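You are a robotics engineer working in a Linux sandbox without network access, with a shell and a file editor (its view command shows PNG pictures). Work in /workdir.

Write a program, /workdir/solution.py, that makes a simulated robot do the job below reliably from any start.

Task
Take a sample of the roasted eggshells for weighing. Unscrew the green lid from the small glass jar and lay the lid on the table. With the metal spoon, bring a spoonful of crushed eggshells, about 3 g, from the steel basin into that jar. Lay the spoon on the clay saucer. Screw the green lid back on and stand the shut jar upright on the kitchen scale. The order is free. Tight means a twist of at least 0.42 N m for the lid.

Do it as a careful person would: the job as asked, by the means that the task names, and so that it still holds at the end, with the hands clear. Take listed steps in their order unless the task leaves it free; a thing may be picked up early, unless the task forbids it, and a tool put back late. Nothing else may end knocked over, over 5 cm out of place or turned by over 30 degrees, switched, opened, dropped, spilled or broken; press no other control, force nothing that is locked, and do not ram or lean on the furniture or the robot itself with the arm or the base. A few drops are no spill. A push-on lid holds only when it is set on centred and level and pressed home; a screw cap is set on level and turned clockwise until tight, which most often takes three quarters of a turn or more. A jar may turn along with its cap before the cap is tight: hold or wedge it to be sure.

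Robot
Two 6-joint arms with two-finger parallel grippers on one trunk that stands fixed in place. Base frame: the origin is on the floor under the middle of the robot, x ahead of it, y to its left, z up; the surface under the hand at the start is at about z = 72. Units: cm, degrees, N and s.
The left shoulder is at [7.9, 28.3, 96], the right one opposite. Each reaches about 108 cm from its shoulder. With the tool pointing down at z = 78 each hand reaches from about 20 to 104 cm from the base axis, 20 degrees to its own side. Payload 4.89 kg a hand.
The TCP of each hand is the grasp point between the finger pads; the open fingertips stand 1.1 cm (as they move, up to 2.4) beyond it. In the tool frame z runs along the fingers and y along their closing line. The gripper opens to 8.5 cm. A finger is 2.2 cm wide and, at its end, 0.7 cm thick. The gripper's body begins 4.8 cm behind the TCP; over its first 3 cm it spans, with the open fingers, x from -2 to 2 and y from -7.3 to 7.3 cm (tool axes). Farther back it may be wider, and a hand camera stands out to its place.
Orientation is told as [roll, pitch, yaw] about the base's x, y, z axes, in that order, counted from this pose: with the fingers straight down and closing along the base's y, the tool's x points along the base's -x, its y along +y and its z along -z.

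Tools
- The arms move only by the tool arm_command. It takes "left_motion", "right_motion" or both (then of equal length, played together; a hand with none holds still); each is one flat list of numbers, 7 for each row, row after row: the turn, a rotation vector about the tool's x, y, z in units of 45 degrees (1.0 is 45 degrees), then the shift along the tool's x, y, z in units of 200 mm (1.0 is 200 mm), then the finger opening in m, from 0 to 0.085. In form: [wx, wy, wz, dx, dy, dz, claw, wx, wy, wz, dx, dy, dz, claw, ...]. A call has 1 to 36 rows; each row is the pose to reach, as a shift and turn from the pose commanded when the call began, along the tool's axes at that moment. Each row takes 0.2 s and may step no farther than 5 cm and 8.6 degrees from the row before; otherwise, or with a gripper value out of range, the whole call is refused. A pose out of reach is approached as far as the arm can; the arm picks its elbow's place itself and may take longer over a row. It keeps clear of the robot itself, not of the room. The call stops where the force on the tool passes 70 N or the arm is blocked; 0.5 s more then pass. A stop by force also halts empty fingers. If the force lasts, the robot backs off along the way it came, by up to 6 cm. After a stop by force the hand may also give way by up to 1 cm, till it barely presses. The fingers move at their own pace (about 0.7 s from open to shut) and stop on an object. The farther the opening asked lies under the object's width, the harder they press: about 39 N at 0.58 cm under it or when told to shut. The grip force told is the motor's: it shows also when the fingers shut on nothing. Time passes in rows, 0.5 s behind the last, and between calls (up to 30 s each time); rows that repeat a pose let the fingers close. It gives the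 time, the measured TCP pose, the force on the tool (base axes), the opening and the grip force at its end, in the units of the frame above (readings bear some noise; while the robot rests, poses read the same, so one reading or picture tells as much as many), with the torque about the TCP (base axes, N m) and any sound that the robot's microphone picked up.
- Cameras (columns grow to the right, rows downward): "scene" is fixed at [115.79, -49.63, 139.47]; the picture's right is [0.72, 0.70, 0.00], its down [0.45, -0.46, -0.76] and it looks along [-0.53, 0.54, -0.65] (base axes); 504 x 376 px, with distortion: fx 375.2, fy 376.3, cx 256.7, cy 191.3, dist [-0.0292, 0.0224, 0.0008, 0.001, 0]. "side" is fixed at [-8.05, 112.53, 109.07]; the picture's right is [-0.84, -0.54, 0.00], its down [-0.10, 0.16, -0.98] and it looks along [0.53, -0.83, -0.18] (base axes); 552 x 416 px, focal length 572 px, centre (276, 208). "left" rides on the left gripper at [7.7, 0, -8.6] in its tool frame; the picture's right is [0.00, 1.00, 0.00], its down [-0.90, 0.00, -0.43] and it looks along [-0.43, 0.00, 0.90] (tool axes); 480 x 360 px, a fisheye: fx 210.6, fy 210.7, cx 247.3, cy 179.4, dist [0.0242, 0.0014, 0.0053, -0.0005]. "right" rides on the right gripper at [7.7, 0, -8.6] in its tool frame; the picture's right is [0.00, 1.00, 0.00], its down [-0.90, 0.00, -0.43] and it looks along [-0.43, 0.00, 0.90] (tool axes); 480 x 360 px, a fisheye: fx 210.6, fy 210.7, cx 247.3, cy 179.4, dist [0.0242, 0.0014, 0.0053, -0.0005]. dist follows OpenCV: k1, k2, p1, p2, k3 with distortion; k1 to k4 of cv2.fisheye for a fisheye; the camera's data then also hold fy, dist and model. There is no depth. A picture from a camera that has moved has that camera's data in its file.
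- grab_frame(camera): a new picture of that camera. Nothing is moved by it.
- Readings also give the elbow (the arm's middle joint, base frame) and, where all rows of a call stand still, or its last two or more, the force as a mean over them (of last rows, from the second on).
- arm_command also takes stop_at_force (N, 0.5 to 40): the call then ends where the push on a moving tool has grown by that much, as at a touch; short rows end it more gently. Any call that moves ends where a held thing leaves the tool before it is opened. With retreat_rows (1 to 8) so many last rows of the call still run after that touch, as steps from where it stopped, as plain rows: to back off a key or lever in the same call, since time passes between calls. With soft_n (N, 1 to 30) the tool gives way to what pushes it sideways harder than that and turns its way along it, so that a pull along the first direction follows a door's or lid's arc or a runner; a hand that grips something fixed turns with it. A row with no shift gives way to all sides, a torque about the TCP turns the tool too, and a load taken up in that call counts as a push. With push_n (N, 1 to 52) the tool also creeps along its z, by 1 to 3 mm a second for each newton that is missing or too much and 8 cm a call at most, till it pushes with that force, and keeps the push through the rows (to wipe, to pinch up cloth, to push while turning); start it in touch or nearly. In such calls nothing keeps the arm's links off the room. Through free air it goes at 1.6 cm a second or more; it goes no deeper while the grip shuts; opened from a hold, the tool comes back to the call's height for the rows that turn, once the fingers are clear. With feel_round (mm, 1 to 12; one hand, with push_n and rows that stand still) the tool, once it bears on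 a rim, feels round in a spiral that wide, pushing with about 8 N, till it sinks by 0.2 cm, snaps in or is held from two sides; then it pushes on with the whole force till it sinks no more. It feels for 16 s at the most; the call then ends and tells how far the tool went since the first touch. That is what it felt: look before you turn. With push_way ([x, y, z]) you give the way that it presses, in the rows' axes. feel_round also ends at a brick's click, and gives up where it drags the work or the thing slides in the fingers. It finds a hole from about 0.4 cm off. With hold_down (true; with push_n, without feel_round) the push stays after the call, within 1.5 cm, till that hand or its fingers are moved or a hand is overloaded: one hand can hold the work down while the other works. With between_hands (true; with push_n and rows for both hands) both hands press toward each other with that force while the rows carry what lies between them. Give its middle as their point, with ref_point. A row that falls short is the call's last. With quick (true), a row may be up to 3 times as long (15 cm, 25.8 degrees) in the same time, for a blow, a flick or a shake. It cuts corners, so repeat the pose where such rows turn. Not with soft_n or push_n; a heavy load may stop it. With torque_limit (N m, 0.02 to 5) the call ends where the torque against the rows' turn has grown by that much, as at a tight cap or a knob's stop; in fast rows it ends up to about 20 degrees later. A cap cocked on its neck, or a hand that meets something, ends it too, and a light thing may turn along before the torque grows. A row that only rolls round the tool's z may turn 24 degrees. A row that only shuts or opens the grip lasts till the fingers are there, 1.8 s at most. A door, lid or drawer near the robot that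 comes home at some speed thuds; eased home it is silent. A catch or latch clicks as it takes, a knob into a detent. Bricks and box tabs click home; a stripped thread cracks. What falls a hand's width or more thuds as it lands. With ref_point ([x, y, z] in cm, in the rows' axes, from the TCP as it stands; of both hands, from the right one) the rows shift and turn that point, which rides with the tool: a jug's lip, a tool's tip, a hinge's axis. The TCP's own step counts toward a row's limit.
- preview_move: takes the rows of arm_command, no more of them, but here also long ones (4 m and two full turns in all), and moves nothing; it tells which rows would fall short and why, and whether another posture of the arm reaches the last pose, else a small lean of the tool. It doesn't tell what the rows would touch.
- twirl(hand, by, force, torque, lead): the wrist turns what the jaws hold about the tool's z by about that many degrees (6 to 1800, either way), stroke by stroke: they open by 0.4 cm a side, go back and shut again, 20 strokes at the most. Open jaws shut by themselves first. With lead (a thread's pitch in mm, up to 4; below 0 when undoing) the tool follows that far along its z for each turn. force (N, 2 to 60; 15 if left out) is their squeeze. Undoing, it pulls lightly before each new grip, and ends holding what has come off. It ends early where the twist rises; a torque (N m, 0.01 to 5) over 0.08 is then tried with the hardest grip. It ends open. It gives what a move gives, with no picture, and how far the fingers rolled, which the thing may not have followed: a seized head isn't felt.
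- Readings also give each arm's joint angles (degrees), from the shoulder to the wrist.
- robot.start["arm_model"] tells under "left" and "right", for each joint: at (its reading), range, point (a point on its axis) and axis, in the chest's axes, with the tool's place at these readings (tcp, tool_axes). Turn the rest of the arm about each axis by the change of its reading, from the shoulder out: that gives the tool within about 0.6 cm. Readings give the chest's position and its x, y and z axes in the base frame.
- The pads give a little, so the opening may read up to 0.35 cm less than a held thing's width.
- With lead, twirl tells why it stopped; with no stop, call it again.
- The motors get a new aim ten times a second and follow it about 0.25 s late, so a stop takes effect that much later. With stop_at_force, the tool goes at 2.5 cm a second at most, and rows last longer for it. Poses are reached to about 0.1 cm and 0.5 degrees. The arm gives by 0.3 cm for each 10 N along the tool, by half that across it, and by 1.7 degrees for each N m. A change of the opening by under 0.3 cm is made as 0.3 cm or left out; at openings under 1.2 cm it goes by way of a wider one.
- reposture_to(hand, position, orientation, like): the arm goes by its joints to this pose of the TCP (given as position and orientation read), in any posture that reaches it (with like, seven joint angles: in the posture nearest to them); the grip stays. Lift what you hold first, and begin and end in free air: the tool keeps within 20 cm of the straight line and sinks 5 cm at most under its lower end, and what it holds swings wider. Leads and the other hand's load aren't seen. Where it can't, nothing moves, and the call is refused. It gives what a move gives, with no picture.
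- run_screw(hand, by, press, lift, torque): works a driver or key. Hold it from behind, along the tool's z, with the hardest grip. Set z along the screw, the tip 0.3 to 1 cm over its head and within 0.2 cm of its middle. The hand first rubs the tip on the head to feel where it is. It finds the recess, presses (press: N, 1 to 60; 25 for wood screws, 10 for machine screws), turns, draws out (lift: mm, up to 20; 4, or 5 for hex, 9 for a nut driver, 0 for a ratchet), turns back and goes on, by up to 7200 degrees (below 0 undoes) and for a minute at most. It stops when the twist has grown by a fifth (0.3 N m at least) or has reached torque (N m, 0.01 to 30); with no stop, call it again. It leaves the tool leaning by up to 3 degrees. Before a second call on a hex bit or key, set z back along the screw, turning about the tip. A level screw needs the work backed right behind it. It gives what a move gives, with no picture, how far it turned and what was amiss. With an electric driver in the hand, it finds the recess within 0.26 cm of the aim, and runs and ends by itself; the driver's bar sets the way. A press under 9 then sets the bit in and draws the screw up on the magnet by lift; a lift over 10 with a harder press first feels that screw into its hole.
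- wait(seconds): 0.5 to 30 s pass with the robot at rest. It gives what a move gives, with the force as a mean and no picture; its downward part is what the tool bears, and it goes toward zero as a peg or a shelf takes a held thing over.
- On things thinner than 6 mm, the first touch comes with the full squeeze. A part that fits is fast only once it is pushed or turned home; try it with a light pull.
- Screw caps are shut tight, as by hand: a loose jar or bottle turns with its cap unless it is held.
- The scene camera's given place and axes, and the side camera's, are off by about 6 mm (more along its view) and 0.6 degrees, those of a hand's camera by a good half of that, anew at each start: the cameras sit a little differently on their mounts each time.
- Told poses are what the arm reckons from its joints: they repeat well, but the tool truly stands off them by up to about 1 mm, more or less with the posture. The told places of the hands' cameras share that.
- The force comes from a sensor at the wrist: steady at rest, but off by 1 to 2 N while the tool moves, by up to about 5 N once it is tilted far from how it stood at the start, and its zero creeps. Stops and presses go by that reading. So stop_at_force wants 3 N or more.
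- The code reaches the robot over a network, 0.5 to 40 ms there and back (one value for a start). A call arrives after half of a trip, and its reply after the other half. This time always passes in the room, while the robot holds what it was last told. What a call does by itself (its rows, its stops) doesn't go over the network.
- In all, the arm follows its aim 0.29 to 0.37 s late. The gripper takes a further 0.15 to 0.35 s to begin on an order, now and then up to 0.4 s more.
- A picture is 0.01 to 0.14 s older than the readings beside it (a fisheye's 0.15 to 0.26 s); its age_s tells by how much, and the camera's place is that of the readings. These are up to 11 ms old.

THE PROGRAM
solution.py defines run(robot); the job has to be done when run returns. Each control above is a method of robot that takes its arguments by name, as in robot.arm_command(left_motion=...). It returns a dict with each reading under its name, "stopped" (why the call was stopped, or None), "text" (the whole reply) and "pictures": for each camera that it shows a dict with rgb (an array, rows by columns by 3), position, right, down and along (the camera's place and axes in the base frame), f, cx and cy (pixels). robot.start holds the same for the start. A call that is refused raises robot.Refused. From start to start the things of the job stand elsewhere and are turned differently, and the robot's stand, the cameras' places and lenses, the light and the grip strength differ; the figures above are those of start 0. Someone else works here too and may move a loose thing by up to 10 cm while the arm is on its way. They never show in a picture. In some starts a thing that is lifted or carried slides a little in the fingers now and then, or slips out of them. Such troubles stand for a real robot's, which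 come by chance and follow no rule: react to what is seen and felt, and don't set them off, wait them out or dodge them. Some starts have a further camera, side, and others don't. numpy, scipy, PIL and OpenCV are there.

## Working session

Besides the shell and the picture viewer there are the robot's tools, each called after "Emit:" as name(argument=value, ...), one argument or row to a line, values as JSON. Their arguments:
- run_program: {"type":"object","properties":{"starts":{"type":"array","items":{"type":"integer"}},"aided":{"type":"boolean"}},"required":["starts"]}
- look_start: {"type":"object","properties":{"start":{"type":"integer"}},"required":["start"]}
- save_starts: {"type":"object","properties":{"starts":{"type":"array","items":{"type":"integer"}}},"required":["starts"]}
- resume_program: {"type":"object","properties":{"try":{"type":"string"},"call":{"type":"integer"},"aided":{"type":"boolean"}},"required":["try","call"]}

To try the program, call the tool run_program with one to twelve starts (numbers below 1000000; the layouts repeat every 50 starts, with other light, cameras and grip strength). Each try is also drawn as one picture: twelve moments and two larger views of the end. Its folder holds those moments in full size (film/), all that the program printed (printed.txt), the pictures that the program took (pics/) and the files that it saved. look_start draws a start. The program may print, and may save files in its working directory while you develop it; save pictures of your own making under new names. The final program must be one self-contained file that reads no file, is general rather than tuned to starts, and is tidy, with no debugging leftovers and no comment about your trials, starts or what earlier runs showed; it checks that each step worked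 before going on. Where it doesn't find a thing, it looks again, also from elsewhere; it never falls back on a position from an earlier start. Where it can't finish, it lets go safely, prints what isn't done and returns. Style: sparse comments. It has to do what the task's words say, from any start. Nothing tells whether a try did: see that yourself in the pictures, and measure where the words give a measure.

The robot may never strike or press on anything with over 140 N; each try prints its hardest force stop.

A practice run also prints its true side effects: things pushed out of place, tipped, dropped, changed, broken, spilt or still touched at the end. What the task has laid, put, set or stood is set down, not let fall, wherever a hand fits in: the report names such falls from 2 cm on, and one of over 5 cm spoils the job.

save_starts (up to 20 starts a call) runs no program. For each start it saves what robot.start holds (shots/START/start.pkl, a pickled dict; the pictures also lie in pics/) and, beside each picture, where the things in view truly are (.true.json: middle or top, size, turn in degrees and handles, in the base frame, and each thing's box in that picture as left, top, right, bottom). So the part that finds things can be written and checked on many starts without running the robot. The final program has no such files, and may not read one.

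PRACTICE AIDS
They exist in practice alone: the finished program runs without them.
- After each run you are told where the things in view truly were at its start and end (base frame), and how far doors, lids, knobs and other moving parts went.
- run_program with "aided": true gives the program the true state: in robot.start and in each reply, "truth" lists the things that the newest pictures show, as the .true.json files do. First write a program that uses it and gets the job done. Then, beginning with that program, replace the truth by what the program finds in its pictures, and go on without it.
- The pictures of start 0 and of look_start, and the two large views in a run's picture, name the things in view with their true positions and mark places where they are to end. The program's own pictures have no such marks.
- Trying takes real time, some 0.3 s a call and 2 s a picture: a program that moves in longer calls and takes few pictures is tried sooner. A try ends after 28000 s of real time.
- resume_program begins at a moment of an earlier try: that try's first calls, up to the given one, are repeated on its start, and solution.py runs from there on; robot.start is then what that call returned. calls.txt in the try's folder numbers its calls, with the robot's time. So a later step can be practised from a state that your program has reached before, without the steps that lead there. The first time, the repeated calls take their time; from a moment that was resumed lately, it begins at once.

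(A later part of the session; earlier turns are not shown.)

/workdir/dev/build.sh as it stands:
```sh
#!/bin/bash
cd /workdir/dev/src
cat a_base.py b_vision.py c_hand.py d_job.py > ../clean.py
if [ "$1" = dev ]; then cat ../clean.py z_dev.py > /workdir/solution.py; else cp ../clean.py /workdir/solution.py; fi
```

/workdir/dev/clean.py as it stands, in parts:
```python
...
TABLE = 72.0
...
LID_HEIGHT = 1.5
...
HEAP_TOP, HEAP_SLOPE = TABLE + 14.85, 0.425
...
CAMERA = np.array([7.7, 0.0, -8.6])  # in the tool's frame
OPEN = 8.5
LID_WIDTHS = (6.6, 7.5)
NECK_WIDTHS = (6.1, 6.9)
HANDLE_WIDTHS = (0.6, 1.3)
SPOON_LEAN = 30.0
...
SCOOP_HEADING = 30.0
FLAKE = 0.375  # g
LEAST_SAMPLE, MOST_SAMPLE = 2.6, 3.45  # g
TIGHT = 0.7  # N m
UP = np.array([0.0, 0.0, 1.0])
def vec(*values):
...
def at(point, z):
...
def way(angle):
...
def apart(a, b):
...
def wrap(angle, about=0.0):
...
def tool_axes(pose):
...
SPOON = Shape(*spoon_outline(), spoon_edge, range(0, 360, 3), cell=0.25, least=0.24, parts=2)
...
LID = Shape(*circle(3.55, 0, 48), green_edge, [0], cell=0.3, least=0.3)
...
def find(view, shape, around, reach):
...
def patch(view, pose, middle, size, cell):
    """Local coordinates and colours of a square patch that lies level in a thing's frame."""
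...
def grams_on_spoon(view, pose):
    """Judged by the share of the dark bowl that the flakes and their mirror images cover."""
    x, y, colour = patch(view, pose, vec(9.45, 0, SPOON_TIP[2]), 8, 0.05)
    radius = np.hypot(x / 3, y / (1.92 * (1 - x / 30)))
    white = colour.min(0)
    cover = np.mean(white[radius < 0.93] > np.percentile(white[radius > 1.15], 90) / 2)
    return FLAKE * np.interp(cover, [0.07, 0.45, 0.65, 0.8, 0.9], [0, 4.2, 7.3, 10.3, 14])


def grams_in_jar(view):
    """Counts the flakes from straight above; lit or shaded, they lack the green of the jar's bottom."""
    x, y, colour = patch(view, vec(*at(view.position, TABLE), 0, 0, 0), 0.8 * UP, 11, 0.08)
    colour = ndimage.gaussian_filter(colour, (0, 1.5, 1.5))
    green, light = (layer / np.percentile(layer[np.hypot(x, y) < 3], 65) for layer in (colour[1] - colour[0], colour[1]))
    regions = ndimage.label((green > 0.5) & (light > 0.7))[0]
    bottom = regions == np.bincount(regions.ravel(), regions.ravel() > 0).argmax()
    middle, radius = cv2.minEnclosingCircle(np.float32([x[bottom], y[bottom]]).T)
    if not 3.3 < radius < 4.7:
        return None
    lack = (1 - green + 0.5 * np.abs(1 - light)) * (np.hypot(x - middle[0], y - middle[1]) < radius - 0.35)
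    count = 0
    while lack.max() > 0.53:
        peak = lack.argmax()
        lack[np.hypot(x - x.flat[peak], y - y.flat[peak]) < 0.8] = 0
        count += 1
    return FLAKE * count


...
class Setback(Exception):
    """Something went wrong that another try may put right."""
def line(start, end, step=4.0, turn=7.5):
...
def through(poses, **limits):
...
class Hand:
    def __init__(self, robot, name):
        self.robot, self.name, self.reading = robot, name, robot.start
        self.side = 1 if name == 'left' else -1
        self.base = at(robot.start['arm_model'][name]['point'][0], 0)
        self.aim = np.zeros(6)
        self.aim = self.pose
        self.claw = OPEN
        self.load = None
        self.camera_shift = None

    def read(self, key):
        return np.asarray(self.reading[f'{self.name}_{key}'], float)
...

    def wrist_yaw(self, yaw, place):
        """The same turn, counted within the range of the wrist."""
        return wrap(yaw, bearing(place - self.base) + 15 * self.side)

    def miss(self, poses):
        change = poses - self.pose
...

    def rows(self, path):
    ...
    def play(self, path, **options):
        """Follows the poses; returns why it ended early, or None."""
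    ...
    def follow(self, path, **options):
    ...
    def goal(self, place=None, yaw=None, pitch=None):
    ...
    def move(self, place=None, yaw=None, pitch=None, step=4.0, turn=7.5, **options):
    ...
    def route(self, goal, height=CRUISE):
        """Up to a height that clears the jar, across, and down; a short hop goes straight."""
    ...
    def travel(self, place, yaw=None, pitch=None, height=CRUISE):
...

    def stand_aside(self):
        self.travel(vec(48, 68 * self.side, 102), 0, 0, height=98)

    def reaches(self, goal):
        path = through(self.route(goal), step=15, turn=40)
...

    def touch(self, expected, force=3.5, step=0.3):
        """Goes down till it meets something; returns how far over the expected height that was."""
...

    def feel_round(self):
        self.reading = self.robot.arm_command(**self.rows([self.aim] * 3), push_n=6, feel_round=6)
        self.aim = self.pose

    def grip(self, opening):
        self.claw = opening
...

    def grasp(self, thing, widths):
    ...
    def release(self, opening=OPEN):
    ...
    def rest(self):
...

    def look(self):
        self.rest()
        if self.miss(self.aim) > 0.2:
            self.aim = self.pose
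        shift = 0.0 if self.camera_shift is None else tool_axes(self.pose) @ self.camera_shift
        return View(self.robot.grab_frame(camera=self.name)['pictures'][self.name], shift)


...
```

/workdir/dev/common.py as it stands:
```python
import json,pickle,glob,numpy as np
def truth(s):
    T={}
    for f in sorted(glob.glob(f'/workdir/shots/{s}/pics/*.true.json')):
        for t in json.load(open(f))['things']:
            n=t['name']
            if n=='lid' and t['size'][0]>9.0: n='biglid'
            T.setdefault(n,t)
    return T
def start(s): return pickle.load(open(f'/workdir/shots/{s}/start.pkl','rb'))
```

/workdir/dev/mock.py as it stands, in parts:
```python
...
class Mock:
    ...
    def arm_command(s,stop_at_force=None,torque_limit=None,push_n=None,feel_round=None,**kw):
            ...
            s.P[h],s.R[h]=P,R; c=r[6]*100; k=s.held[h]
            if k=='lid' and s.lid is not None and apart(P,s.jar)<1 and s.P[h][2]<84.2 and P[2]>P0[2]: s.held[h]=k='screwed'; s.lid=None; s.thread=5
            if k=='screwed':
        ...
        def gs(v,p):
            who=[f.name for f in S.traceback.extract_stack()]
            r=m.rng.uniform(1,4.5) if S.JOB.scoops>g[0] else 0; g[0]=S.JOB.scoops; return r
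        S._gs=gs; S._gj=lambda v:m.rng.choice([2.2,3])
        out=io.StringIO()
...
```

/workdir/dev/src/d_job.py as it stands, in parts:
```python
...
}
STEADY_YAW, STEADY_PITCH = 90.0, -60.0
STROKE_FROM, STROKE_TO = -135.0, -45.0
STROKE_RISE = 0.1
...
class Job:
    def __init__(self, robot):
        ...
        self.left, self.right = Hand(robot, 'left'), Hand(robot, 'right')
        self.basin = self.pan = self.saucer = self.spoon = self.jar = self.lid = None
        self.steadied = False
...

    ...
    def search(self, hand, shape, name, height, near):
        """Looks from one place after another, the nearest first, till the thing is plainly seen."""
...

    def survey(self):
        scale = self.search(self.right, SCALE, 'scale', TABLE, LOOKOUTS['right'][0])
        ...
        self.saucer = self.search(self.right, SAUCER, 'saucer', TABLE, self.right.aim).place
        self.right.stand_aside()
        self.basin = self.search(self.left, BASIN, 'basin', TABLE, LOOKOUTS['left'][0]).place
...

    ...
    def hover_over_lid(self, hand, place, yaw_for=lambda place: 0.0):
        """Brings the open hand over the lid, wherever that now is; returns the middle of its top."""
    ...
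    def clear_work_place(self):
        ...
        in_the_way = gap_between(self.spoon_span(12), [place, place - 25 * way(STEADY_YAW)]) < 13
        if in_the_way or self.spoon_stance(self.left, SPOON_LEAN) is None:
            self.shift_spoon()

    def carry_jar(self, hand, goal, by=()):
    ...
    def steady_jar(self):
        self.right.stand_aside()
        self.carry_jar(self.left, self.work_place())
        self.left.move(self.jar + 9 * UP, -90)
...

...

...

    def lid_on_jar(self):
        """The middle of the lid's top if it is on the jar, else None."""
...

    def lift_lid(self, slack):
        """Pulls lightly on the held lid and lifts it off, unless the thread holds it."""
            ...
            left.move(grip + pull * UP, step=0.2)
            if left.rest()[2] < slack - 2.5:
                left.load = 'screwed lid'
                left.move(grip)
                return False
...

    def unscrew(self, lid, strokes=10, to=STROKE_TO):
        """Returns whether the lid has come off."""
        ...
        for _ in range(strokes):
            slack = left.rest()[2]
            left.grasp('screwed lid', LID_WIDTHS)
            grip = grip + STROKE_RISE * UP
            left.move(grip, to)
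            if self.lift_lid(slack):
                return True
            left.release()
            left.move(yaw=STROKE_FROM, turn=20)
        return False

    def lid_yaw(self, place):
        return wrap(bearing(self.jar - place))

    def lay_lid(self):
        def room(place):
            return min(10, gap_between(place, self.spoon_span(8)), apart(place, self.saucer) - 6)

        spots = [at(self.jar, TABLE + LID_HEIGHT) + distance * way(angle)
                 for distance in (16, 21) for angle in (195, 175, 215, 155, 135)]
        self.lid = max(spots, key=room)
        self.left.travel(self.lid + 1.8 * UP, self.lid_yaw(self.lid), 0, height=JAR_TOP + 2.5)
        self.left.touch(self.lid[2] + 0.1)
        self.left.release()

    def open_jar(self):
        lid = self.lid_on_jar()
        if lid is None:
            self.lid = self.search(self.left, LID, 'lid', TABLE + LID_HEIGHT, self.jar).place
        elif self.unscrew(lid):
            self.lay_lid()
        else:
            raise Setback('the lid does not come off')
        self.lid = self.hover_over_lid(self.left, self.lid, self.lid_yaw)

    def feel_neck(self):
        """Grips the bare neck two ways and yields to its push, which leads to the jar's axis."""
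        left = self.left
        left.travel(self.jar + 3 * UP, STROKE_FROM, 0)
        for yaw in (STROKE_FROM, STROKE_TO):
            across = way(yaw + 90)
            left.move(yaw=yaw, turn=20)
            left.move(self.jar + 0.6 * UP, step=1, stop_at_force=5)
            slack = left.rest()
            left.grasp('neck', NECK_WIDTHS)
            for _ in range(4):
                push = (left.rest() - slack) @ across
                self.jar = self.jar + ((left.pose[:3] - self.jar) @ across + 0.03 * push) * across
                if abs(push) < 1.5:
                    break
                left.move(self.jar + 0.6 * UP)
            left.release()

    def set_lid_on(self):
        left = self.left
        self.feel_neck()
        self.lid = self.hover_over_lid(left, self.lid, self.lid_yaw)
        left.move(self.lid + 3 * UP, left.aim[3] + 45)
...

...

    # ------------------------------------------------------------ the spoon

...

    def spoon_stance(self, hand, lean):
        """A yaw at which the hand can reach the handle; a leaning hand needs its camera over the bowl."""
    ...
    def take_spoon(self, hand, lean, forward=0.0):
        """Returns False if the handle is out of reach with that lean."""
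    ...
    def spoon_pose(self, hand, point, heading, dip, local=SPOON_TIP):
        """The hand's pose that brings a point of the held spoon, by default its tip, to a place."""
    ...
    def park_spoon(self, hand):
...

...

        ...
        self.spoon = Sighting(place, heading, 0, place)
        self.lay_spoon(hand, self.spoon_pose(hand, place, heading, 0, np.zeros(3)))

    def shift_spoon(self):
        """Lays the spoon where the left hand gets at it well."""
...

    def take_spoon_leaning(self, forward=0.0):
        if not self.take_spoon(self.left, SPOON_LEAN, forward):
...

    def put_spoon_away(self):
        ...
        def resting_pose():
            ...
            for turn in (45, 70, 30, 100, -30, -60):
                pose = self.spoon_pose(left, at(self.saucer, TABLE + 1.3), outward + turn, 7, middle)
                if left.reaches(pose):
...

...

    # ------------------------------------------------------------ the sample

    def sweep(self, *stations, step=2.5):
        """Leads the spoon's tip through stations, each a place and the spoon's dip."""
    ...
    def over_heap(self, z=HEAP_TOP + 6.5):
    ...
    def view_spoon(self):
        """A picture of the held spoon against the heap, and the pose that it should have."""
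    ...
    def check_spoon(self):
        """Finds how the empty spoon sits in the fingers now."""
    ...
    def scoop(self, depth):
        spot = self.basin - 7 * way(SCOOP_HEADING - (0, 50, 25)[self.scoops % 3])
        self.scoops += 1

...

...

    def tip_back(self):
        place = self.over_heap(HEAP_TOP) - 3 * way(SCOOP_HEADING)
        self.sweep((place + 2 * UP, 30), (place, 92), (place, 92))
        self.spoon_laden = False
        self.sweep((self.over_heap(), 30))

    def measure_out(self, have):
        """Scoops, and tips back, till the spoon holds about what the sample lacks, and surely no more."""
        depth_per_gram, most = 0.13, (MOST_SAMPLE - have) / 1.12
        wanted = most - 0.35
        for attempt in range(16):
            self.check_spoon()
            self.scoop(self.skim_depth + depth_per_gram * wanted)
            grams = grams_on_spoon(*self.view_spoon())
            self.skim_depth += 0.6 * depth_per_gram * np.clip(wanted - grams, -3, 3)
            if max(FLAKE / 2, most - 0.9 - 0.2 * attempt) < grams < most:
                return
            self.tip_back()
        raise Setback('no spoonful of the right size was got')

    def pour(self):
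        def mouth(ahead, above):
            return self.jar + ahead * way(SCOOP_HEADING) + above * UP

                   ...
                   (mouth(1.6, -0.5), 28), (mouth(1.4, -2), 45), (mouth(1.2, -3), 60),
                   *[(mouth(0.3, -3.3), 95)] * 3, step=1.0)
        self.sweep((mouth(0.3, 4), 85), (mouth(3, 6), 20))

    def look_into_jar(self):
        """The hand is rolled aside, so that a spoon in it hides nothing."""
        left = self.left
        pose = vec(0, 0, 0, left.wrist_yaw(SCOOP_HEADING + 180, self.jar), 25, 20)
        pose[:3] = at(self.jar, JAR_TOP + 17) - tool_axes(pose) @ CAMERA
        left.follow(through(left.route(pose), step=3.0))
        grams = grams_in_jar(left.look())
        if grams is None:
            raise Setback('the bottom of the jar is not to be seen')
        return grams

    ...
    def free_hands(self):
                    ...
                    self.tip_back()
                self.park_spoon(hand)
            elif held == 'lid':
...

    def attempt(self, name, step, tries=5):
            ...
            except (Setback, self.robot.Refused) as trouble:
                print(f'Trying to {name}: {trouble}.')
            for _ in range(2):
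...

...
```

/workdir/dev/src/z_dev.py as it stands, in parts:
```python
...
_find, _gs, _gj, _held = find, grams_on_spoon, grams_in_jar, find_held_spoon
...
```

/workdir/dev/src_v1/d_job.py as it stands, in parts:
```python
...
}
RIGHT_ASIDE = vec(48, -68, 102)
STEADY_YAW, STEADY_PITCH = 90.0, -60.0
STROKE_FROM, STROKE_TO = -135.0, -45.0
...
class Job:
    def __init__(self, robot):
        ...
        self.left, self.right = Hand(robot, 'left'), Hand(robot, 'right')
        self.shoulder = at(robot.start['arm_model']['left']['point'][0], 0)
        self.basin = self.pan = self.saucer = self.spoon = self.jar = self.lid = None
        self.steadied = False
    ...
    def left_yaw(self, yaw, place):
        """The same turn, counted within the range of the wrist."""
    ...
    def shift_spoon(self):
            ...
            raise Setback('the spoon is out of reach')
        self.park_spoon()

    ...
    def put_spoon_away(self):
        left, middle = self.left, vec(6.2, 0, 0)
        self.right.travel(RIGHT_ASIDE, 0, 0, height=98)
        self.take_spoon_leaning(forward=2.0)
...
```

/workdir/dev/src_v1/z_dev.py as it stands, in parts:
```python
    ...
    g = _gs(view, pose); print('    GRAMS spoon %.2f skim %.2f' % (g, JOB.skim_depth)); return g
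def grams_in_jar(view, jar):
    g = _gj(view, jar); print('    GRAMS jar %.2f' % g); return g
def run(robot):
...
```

View /workdir/dev/m.png

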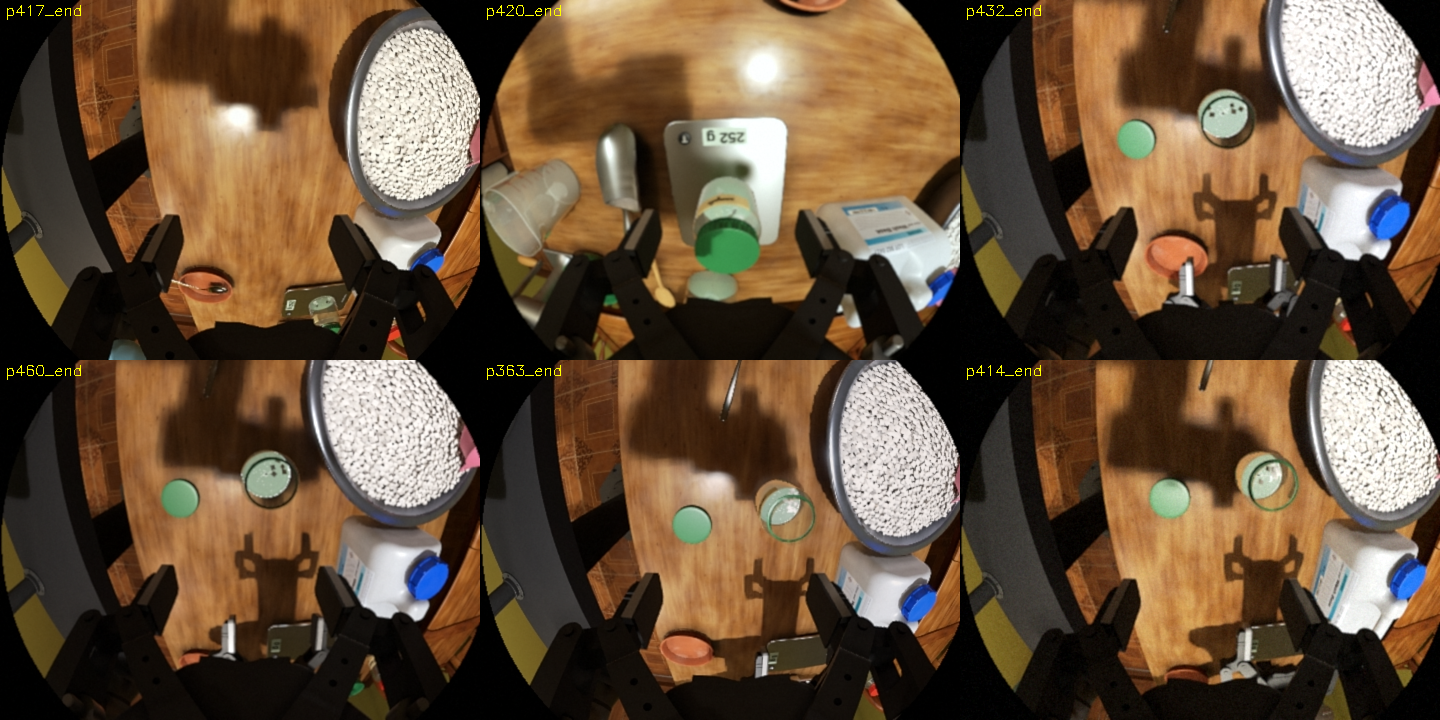

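```bash
cd /workdir/dev; cat > ed.py <<'E'
def sub(f,a,b,n=1):
    s=open('/workdir/dev/'+f).read(); assert s.count(a)==n or (n==0 and a in s),(f,a,s.count(a)); open('/workdir/dev/'+f,'w').write(s.replace(a,b))
def cut(f,a,b,new):
    s=open('/workdir/dev/'+f).read(); i=s.index(a); j=s.index(b,i) if b else len(s); open('/workdir/dev/'+f,'w').write(s[:i]+new+s[j:])
A,B,C,D,Z=('src/'+n+'.py' for n in ('a_base','b_vision','c_hand','d_job','z_dev'))
E
python3 - <<'E'
from ed import *
sub(A,"LID_WIDTHS = (6.6, 7.5)\nNECK_WIDTHS = (6.1, 6.9)","LID_WIDTHS = (6.8, 7.5)\nNECK_OR_LID_WIDTHS = (6.1, 7.5)")
sub(A,"2.6, 3.45","2.6, 3.5")
cut(B,"def grams_in_jar",None,'''def grams_in_jar(views, jar):
    """Flakes, lit or shaded, lack the green of the jar's bottom; unlike glare, they stay put from view to view."""
    lacks = []
    for view in views:
        x, y, colour = patch(view, vec(*at(jar, TABLE), 0, 0, 0), 1.0 * UP, 11, 0.08)
        colour = ndimage.gaussian_filter(colour, (0, 1.5, 1.5))
        green, light = (layer / np.percentile(layer[np.hypot(x, y) < 3], 65)
                        for layer in (colour[1] - colour[0], colour[1]))
        regions = ndimage.label((green > 0.5) & (light > 0.7))[0]
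        bottom = regions == np.bincount(regions.ravel(), regions.ravel() > 0).argmax()
        middle, radius = cv2.minEnclosingCircle(np.float32([x[bottom], y[bottom]]).T)
        if 3.3 < radius < 4.7:
            inside = np.hypot(x - middle[0], y - middle[1]) < radius - 0.35
            lacks.append(inside * (1 - green + 0.5 * np.abs(1 - light)))
    if not lacks:
        return None
    lack, count = np.min(lacks, axis=0), 0
    while lack.max() > 0.53:
        peak = lack.argmax()
        lack[np.hypot(x - x.flat[peak], y - y.flat[peak]) < 0.8] = 0
        count += 1
    return FLAKE * count


''')
sub(B,"[0.07, 0.45, 0.65, 0.8, 0.9], [0, 4.2, 7.3, 10.3, 14]","[0.1, 0.3, 0.45, 0.65, 0.8, 0.9], [0, 2, 3.8, 7.4, 10.3, 14]")
cut(C,"    def feel_round","    def grip(",'''    def press(self, path, **options):
        """Follows the poses while pushing down lightly."""
        self.reading = self.robot.arm_command(**self.rows(path), push_n=6, **options)
        self.aim = self.pose

''')
sub(C,"""        self.load = None
        self.grip(opening)
""","""        self.load = None
        self.grip(opening)
        self.settle()
""")
sub(C,"""    def look(self):
        self.rest()
        if self.miss(self.aim) > 0.2:
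            self.aim = self.pose
""",'''    def settle(self):
        """A free hand stands where it is aimed."""
        if self.miss(self.aim) > 0.2:
            self.aim = self.pose

    def look(self):
        self.rest()
        self.settle()
''')
sub(C,"        self.side = 1 if name == 'left' else -1\n        self.base = at(robot.start['arm_model'][name]['point'][0], 0)\n","")
cut(C,"    def wrist_yaw","    def miss","")
cut(C,"    def stand_aside","    def reaches","")
sub(D,"STEADY_YAW, STEADY_PITCH = 90","RIGHT_ASIDE = vec(48, -68, 102)\nSTEADY_YAW, STEADY_PITCH = 90")
sub(D,"        self.basin = self.pan =","        self.shoulder = at(robot.start['arm_model']['left']['point'][0], 0)\n        self.basin = self.pan =")
cut(D,"    def lid_on_jar","    def lift_lid",'''    def grip_top(self, yaw, above):
        """Shuts the fingers on the lid or the bare neck; returns the force read while they were still free."""
        left = self.left
        left.move(yaw=yaw, turn=20)
        left.move(self.jar + above * UP, pitch=0, step=1, stop_at_force=5)
        slack = left.rest()
        left.grasp('top of the jar', NECK_OR_LID_WIDTHS)
        return slack

''')
sub(D,"left.rest()[2] < slack - 2.5","left.rest()[2] < slack[2] - 2.5")
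sub(D,"                left.load = 'screwed lid'\n","                left.load = 'top of the jar'\n")
cut(D,"    def unscrew","    def lid_yaw","")
cut(D,"    def open_jar","    def set_lid_on",'''    def open_jar(self):
        left = self.left
        left.travel(self.jar + 3 * UP, STROKE_FROM, 0)
        for stroke in range(8):
            slack = self.grip_top(STROKE_FROM, 0.1 + STROKE_RISE * stroke)
            if left.read('width') < LID_WIDTHS[0]:
                left.release()
                self.lid = self.search(left, LID, 'lid', TABLE + LID_HEIGHT, self.jar).place
                break
            left.move(left.aim[:3] + STROKE_RISE * UP, STROKE_TO)
            if self.lift_lid(slack):
                self.lay_lid()
                break
            left.release()
        else:
            raise Setback('the lid does not come off')
        self.lid = self.hover_over_lid(left, self.lid, self.lid_yaw)

    def yield_to_neck(self, slack):
        """The push of the gripped neck leads the hand to the jar's axis, along the closing line."""
        left = self.left
        across = way(left.aim[3] + 90)
        for _ in range(4):
            push = (left.rest() - slack) @ across
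            self.jar = self.jar + ((left.pose[:3] - self.jar) @ across + 0.03 * push) * across
            if abs(push) < 1.5:
                break
            left.move(at(self.jar, left.aim[2]))
        left.release()

''')
sub(D,"        self.feel_neck()\n","")
cut(D,"        slack = left.rest()[2]\n        if left.touch(seated","    # ------------------------------------------------------------ the spoon",'''        slack = left.rest()
        if left.touch(seated, force=3.5, step=0.1) > 0.25:
            left.press([left.aim] * 3, feel_round=6)
        left.press([left.aim] * 3 + line(left.aim, left.goal(yaw=STROKE_FROM)))
        if self.lift_lid(slack):
            raise Setback('the lid has not taken its thread')
        self.lid_turn = STROKE_TO - STROKE_FROM

    def screw_tight(self):
        left = self.left
        for _ in range(8):
            left.move(yaw=STROKE_TO, turn=20)
            slack, tight = left.read('wrist_torque')[2], False
            self.grip_top(STROKE_TO, 0.35)
            stroke = line(left.aim, left.goal(left.aim[:3] - STROKE_RISE * UP, STROKE_FROM), turn=5)
            if left.play(stroke, torque_limit=0.35):
                for _ in range(8):
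                    tight = left.read('wrist_torque')[2] - slack > TIGHT
                    left.move(yaw=left.aim[3] + (1 if tight else -3))
                    if tight:
                        break
            self.lid_turn += STROKE_TO - left.aim[3]
            left.release()
            if tight:
                return
        raise Setback('the lid does not get tight')

    def shut_jar(self):
        left = self.left
        left.travel(self.jar + 3 * UP, STROKE_FROM, 0)
        slack = self.grip_top(STROKE_FROM, 0.6)
        if left.read('width') < LID_WIDTHS[0]:
            self.yield_to_neck(slack)
            self.yield_to_neck(self.grip_top(STROKE_TO, 0.6))
            self.set_lid_on()
        elif self.lift_lid(slack):
            raise Setback('the lid lay loose on the jar')
        left.release()
        self.screw_tight()
        left.move(self.jar + 4.5 * UP)
        seen = find(left.look(), LID, self.jar, 3)
        if self.lid_turn < 150 or seen is None or np.linalg.norm(seen.fitted - self.jar) > 0.8:
            self.open_jar()
            raise Setback('the lid did not run home on its thread')

''')
old=open('src_v1/d_job.py').read()
a,b="    # ------------------------------------------------------------ the spoon","    # ------------------------------------------------------------ the sample"
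cut(D,a,b,old[old.index(a):old.index(b)])
cut(D,"    def shift_spoon","    def take_spoon_leaning",'''    def slide_spoon(self):
        """Close by the trunk the hand cannot stand over the handle: the open fingers sweep it farther out."""
        left, outward = self.left, wrap(2 * self.spoon.yaw + 180) / 2
        behind = self.spoon.place + 1.5 * way(self.spoon.yaw) - 3.2 * way(outward)
        left.travel(at(behind, TABLE + 5), outward, SPOON_LEAN)
        left.move(at(behind, TABLE + 1.75), step=0.5, stop_at_force=4)
        left.play(line(left.aim, left.goal(left.aim[:3] + 13 * way(outward)), 0.5), stop_at_force=6)
        left.move(left.aim[:3] - 2 * way(outward))
        self.spoon = self.search(left, SPOON, 'spoon', TABLE, left.aim)

    def shift_spoon(self):
        if not self.take_spoon(0):
            self.slide_spoon()
            if not self.take_spoon(0):
                raise Setback('the spoon is out of reach')
        self.park_spoon()

''')
sub(D,"self.right.stand_aside()","self.right.travel(RIGHT_ASIDE, 0, 0, height=98)",0)
sub(D,"self.right.travel(RIGHT_ASIDE, 0, 0, height=98)","self.right_hand_aside()",0)
sub(D,"    def survey","    def right_hand_aside(self):\n        if apart(self.right.aim, RIGHT_ASIDE) > 1:\n            self.right.travel(RIGHT_ASIDE, 0, 0, height=98)\n\n    def survey")
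sub(D,"        self.right_hand_aside()\n        self.carry_jar(self.left","        self.carry_jar(self.left")
sub(D,"self.spoon_stance(self.left, ","self.spoon_stance(")
sub(D,"self.spoon_pose(left, ","self.spoon_pose(",0)
sub(D,"self.park_spoon(hand)","self.park_spoon()")
sub(D,"(0, 50, 25)","(0, 45, -35)")
cut(D,"    def tip_back","    def pour",'''    def tip_back(self):
        place = at(self.basin, HEAP_TOP - 3) - 11.5 * way(SCOOP_HEADING - 10)
        self.sweep((place + 3 * UP, 25))
        self.spoon_laden = False
        self.sweep((place, 60), *[(place, 76)] * 3, (self.over_heap(), 30))

    def measure_out(self, have):
        """Scoops till the spoon holds a good part of what the sample lacks, and no more."""
        depth_per_gram, most = 0.13, (MOST_SAMPLE - have) / 1.1
        wanted = most - FLAKE
        for attempt in range(12):
            self.check_spoon()
            self.scoop(self.skim_depth + depth_per_gram * wanted)
            grams = grams_on_spoon(*self.view_spoon())
            self.skim_depth += 0.03 + 0.7 * depth_per_gram * np.clip(wanted - grams, -3, 3)
            if max(FLAKE / 2, wanted / (2 + attempt / 2)) < grams < most:
                return
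            if grams > FLAKE / 2:
                self.tip_back()
        raise Setback('no spoonful of the right size was got')

''')
sub(D,"(mouth(0.3, -3.3), 95)","(mouth(0.3, -3.3), 92)")
cut(D,"    def look_into_jar","        if grams is None",'''    def look_into_jar(self):
        """A hand that holds the spoon is rolled aside, so that the spoon hides nothing."""
        left, views = self.left, []
        for aside in (-1.2, 1.2):
            pose = vec(0, 0, 0, self.left_yaw(SCOOP_HEADING + 180, self.jar), 25, 21 if left.load else 0)
            pose[:3] = self.jar + 17 * UP + aside * way(SCOOP_HEADING + 90) - tool_axes(pose) @ CAMERA
            left.follow(through(left.route(pose), step=3.0))
            views.append(left.look())
        grams = grams_in_jar(views, self.jar)
''')
sub(Z,"def grams_in_jar(view):\n    g = _gj(view)","def grams_in_jar(view, jar):\n    g = _gj(view, jar)")
sub('mock.py',"S._gj=lambda v:","S._gj=lambda v,j:")
sub('mock.py',"m.rng.uniform(1,4.5)","m.rng.uniform(0,3.8)")
sub('mock.py',"s.thread=5","s.thread=90")
E
./build.sh dev; python3 -m pyflakes clean.py 2>/dev/null; time python3 mock.py 'range(8)' 0; python3 mock.py 'range(10,20)' 0.002 | sed 's/Trying to //g; s/the \(left\|right\) arm stopped: //g' | cut -c1-400
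```

```text
0 t 334 calls 303 pics 44 ['Done.']
1 t 319 calls 297 pics 43 ['Done.']
2 t 313 calls 293 pics 40 ['Done.']
3 t 285 calls 272 pics 38 ['Done.']
4 t 367 calls 328 pics 50 ['Done.']
10 t 570 calls 531 pics 58 ['spoon the sample into the jar: blocked.', 'screw the lid on: the lid did not run home on its thread.', 'screw the lid on: the lid did not run home on its thread.', 'Done.']
11 t 282 calls 272 pics 38 ['Done.']
12 t 720 calls 587 pics 100 ['spoon the sample into the jar: blocked.', 'spoon the sample into the jar: blocked.', 'spoon the sample into the jar: no spoonful of the right size was got.', 'stand the jar on the scale: blocked.', 'Done.']
13 t 129 calls 173 pics 36 ['find the things: blocked.', 'find the things: the basin is not to be seen.', 'find the things: blocked.', 'find the things: the basin is not to be seen.', 'find the things: the basin is not to be seen.', 'Not done: find the things; make room beside the basin; steady the jar; take the lid off; spoon the sample into the jar; screw the lid on; stand the jar on the scale; 
14 t 281 calls 268 pics 39 ['Done.']
15 t 333 calls 312 pics 45 ['spoon the sample into the jar: blocked.', 'Done.']
16 t 371 calls 355 pics 52 ['spoon the sample into the jar: blocked.', 'spoon the sample into the jar: blocked.', 'lay the spoon on the saucer: the saucer has moved.', 'Done.']
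17 t 588 calls 488 pics 81 ['take the lid off: blocked.', 'take the lid off: blocked.', 'spoon the sample into the jar: blocked.', 'spoon the sample into the jar: blocked.', 'Done.']
18 t 304 calls 305 pics 45 ['spoon the sample into the jar: blocked.', 'spoon the sample into the jar: blocked.', 'Done.']
19 t 289 calls 281 pics 43 ['Done.']Traceback (most recent call last):
  File "/workdir/dev/mock.py", line 73, in <module>
    with contextlib.redirect_stdout(out): S.run(m)
                                          ~~~~~^^^
  File "/workdir/solution.py", line 1076, in run
    SPY = Spy(robot); JOB = Job(SPY); JOB.run()
                                      ~~~~~~~^^
  File "/workdir/solution.py", line 1014, in run
    while steps and self.attempt(*steps[0]):
                    ~~~~~~~~~~~~^^^^^^^^^^^
  File "/workdir/solution.py", line 993, in attempt
    step()
    ~~~~^^
  File "/workdir/solution.py", line 726, in shut_jar
    self.screw_tight()
    ~~~~~~~~~~~~~~~~^^
  File "/workdir/solution.py", line 699, in screw_tight
    left.move(yaw=STROKE_TO, turn=20)
    ~~~~~~~~~^^^^^^^^^^^^^^^^^^^^^^^^
  File "/workdir/solution.py", line 372, in move
    self.follow(line(self.aim, self.goal(place, yaw, pitch), step, turn), **options)
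    ~~~~~~~~~~~^^^^^^^^^^^^^^^^^^^^^^^^^^^^^^^^^^^^^^^^^^^^^^^^^^^^^^^^^^^^^^^^^^^^^
  File "/workdir/solution.py", line 363, in follow
    reason = self.play(path, **options)
  File "/workdir/solution.py", line 352, in play
    self.reading = self.robot.arm_command(**self.rows(part), **options)
                   ~~~~~~~~~~~~~~~~~~~~~~^^^^^^^^^^^^^^^^^^^^^^^^^^^^^^
  File "/workdir/solution.py", line 1032, in call
    r = getattr(s.r, name)(**kw); s.n += 1
  File "/workdir/dev/mock.py", line 35, in arm_command
    assert np.linalg.norm(w)<=8.6 or (np.linalg.norm(w)<=24 and d<1e-3 and np.hypot(*w[:2])<.01),(w,d)
           ^^^^^^^^^^^^^^^^^^^^^^^^^^^^^^^^^^^^^^^^^^^^^^^^^^^^^^^^^^^^^^^^^^^^^^^^^^^^^^^^^^^^^
AssertionError: (array([  0.03,  -0.  , -18.02]), np.float64(0.0))

real	0m5.652s
user	0m4.097s
sys	0m0.684s
```

```bash
cd /workdir/dev; wc -l src/*; cat src/a_base.py; cat src/c_hand.py
```

```text
   74 src/a_base.py
  229 src/b_vision.py
  132 src/c_hand.py
  587 src/d_job.py
   58 src/z_dev.py
 1080 total
"""Spoon a 3 g sample of eggshells into the small jar, shut it and stand it on the scale.

The left hand works the lid and the spoon; the right one steadies the jar and takes it to the scale.
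Lengths are in cm and angles in degrees, in the base frame. A pose is [x, y, z, yaw, pitch, roll].
"""
from collections import namedtuple

import cv2
import numpy as np
from scipy import ndimage
from scipy.spatial.transform import Rotation

TABLE = 72.0
JAR_HEIGHT = 11.1
JAR_TOP = TABLE + JAR_HEIGHT
LID_HEIGHT = 1.5
SCALE_HEIGHT = 1.8
HEAP_TOP, HEAP_SLOPE = TABLE + 14.85, 0.425
CRUISE = JAR_TOP + 5

CAMERA = np.array([7.7, 0.0, -8.6])  # in the tool's frame
OPEN = 8.5
LID_WIDTHS = (6.8, 7.5)
NECK_OR_LID_WIDTHS = (6.1, 7.5)
HANDLE_WIDTHS = (0.6, 1.3)
SPOON_LEAN = 30.0
SPOON_TIP = np.array([12.45, 0.0, 1.25])
SCOOP_HEADING = 30.0

FLAKE = 0.375  # g
LEAST_SAMPLE, MOST_SAMPLE = 2.6, 3.5  # g
TIGHT = 0.7  # N m

UP = np.array([0.0, 0.0, 1.0])


def vec(*values):
    return np.array(values, float)


def at(point, z):
    return vec(point[0], point[1], z)


def way(angle):
    return vec(np.cos(np.radians(angle)), np.sin(np.radians(angle)), 0)


def bearing(vector):
    return np.degrees(np.arctan2(vector[1], vector[0]))


def apart(a, b):
    return np.hypot(a[0] - b[0], a[1] - b[1])


def gap_between(first, second):
    """The least level distance between two points or segments."""
    a, b = (np.linspace(ends[0], ends[-1], 30)[:, :2] for ends in map(np.atleast_2d, (first, second)))
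    return np.linalg.norm(a[:, None] - b, axis=-1).min()


def wrap(angle, about=0.0):
    return (angle - about + 180) % 360 - 180 + about


def turned(angles):
    return Rotation.from_euler('ZYX', angles, degrees=True).as_matrix()


def tool_axes(pose):
    return turned(pose[3:]) * [-1, 1, -1]


# ---------------------------------------------------------------- moving

class Setback(Exception):
    """Something went wrong that another try may put right."""


def line(start, end, step=4.0, turn=7.5):
    change = end - start
    count = int(np.ceil(max(np.linalg.norm(change[:3]) / step, np.linalg.norm(change[3:]) / turn, 1)))
    return list(np.linspace(start, end, count + 1)[1:])


def through(poses, **limits):
    return [pose for start, end in zip(poses, poses[1:]) for pose in line(start, end, **limits)]


class Hand:
    def __init__(self, robot, name):
        self.robot, self.name, self.reading = robot, name, robot.start
        self.aim = np.zeros(6)
        self.aim = self.pose
        self.claw = OPEN
        self.load = None
        self.camera_shift = None

    def read(self, key):
        return np.asarray(self.reading[f'{self.name}_{key}'], float)

    @property
    def pose(self):
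        roll, pitch, yaw = self.read('orientation')
        return vec(*self.read('position'), wrap(yaw, self.aim[3]), pitch, roll)

    def miss(self, poses):
        change = poses - self.pose
        return np.linalg.norm(change[..., :3], axis=-1) + 0.15 * np.linalg.norm(wrap(change[..., 3:]), axis=-1)

    def rows(self, path):
        axes, rows = tool_axes(self.aim), []
        for pose in path:
            turn = Rotation.from_matrix(axes.T @ tool_axes(pose)).as_rotvec() / (np.pi / 4)
            rows += [*turn, *(pose[:3] - self.aim[:3]) @ axes / 20, self.claw / 100]
        return {f'{self.name}_motion': [float(value) for value in rows]}

    def play(self, path, **options):
        """Follows the poses; returns why it ended early, or None."""
        for first in range(0, len(path), 36):
            part = path[first:first + 36]
            self.reading = self.robot.arm_command(**self.rows(part), **options)
            if self.reading['stopped'] or self.miss(part[-1]) > 0.9:
                passed = np.array(through([self.aim, *part], step=0.02, turn=0.15))
                self.aim = passed[self.miss(passed).argmin()]
                if self.miss(self.aim) > 0.4 or 'stop_at_force' not in options:
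                    self.aim = self.pose
                return self.reading['stopped'] or 'it fell short'
            self.aim = part[-1]
        return None

    def follow(self, path, **options):
        reason = self.play(path, **options)
        if reason:
            raise Setback(f'the {self.name} arm stopped: {reason}')

    def goal(self, place=None, yaw=None, pitch=None):
        return vec(*(self.aim[:3] if place is None else place), self.aim[3] if yaw is None else yaw,
                   self.aim[4] if pitch is None else pitch, 0)

    def move(self, place=None, yaw=None, pitch=None, step=4.0, turn=7.5, **options):
        self.follow(line(self.aim, self.goal(place, yaw, pitch), step, turn), **options)

    def route(self, goal, height=CRUISE):
        """Up to a height that clears the jar, across, and down; a short hop goes straight."""
        if apart(goal, self.aim) < 2 and np.abs(goal - self.aim)[3:].max() < 15:
            return [self.aim, goal]
        return [self.aim, *(vec(*at(end, max(end[2], height)), *end[3:]) for end in (self.aim, goal)), goal]

    def travel(self, place, yaw=None, pitch=None, height=CRUISE):
        self.follow(through(self.route(self.goal(place, yaw, pitch), height), step=3.0 if self.load else 4.0))

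    def reaches(self, goal):
        path = through(self.route(goal), step=15, turn=40)
        return 'fall short' not in self.robot.preview_move(**self.rows(path))['text']

    def touch(self, expected, force=3.5, step=0.3):
        """Goes down till it meets something; returns how far over the expected height that was."""
        for _ in range(3):
            before = self.aim[2]
            self.play(line(self.aim, self.goal(at(self.aim, expected - 0.7)), step), stop_at_force=force)
            if self.aim[2] < expected + 0.3 or before - self.aim[2] < 0.15:
                break
        return self.aim[2] - expected

    def press(self, path, **options):
        """Follows the poses while pushing down lightly."""
        self.reading = self.robot.arm_command(**self.rows(path), push_n=6, **options)
        self.aim = self.pose

    def grip(self, opening):
        self.claw = opening
        self.play([self.aim])
        return float(self.read('width'))

    def grasp(self, thing, widths):
        if not widths[0] < self.grip(0) < widths[1]:
            raise Setback(f'the fingers missed the {thing}')
        self.load = thing

    def release(self, opening=OPEN):
        self.load = None
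        self.grip(opening)
        self.settle()

    def rise(self, height=CRUISE):
        if self.aim[2] < height:
            self.play(line(self.aim, self.goal(at(self.aim, height)), 3.0))

    def rest(self):
        self.reading = self.robot.wait(seconds=0.5)
        return self.read('mean force')

    def settle(self):
        """A free hand stands where it is aimed."""
        if self.miss(self.aim) > 0.2:
            self.aim = self.pose

    def look(self):
        self.rest()
        self.settle()
        shift = 0.0 if self.camera_shift is None else tool_axes(self.pose) @ self.camera_shift
        return View(self.robot.grab_frame(camera=self.name)['pictures'][self.name], shift)
```

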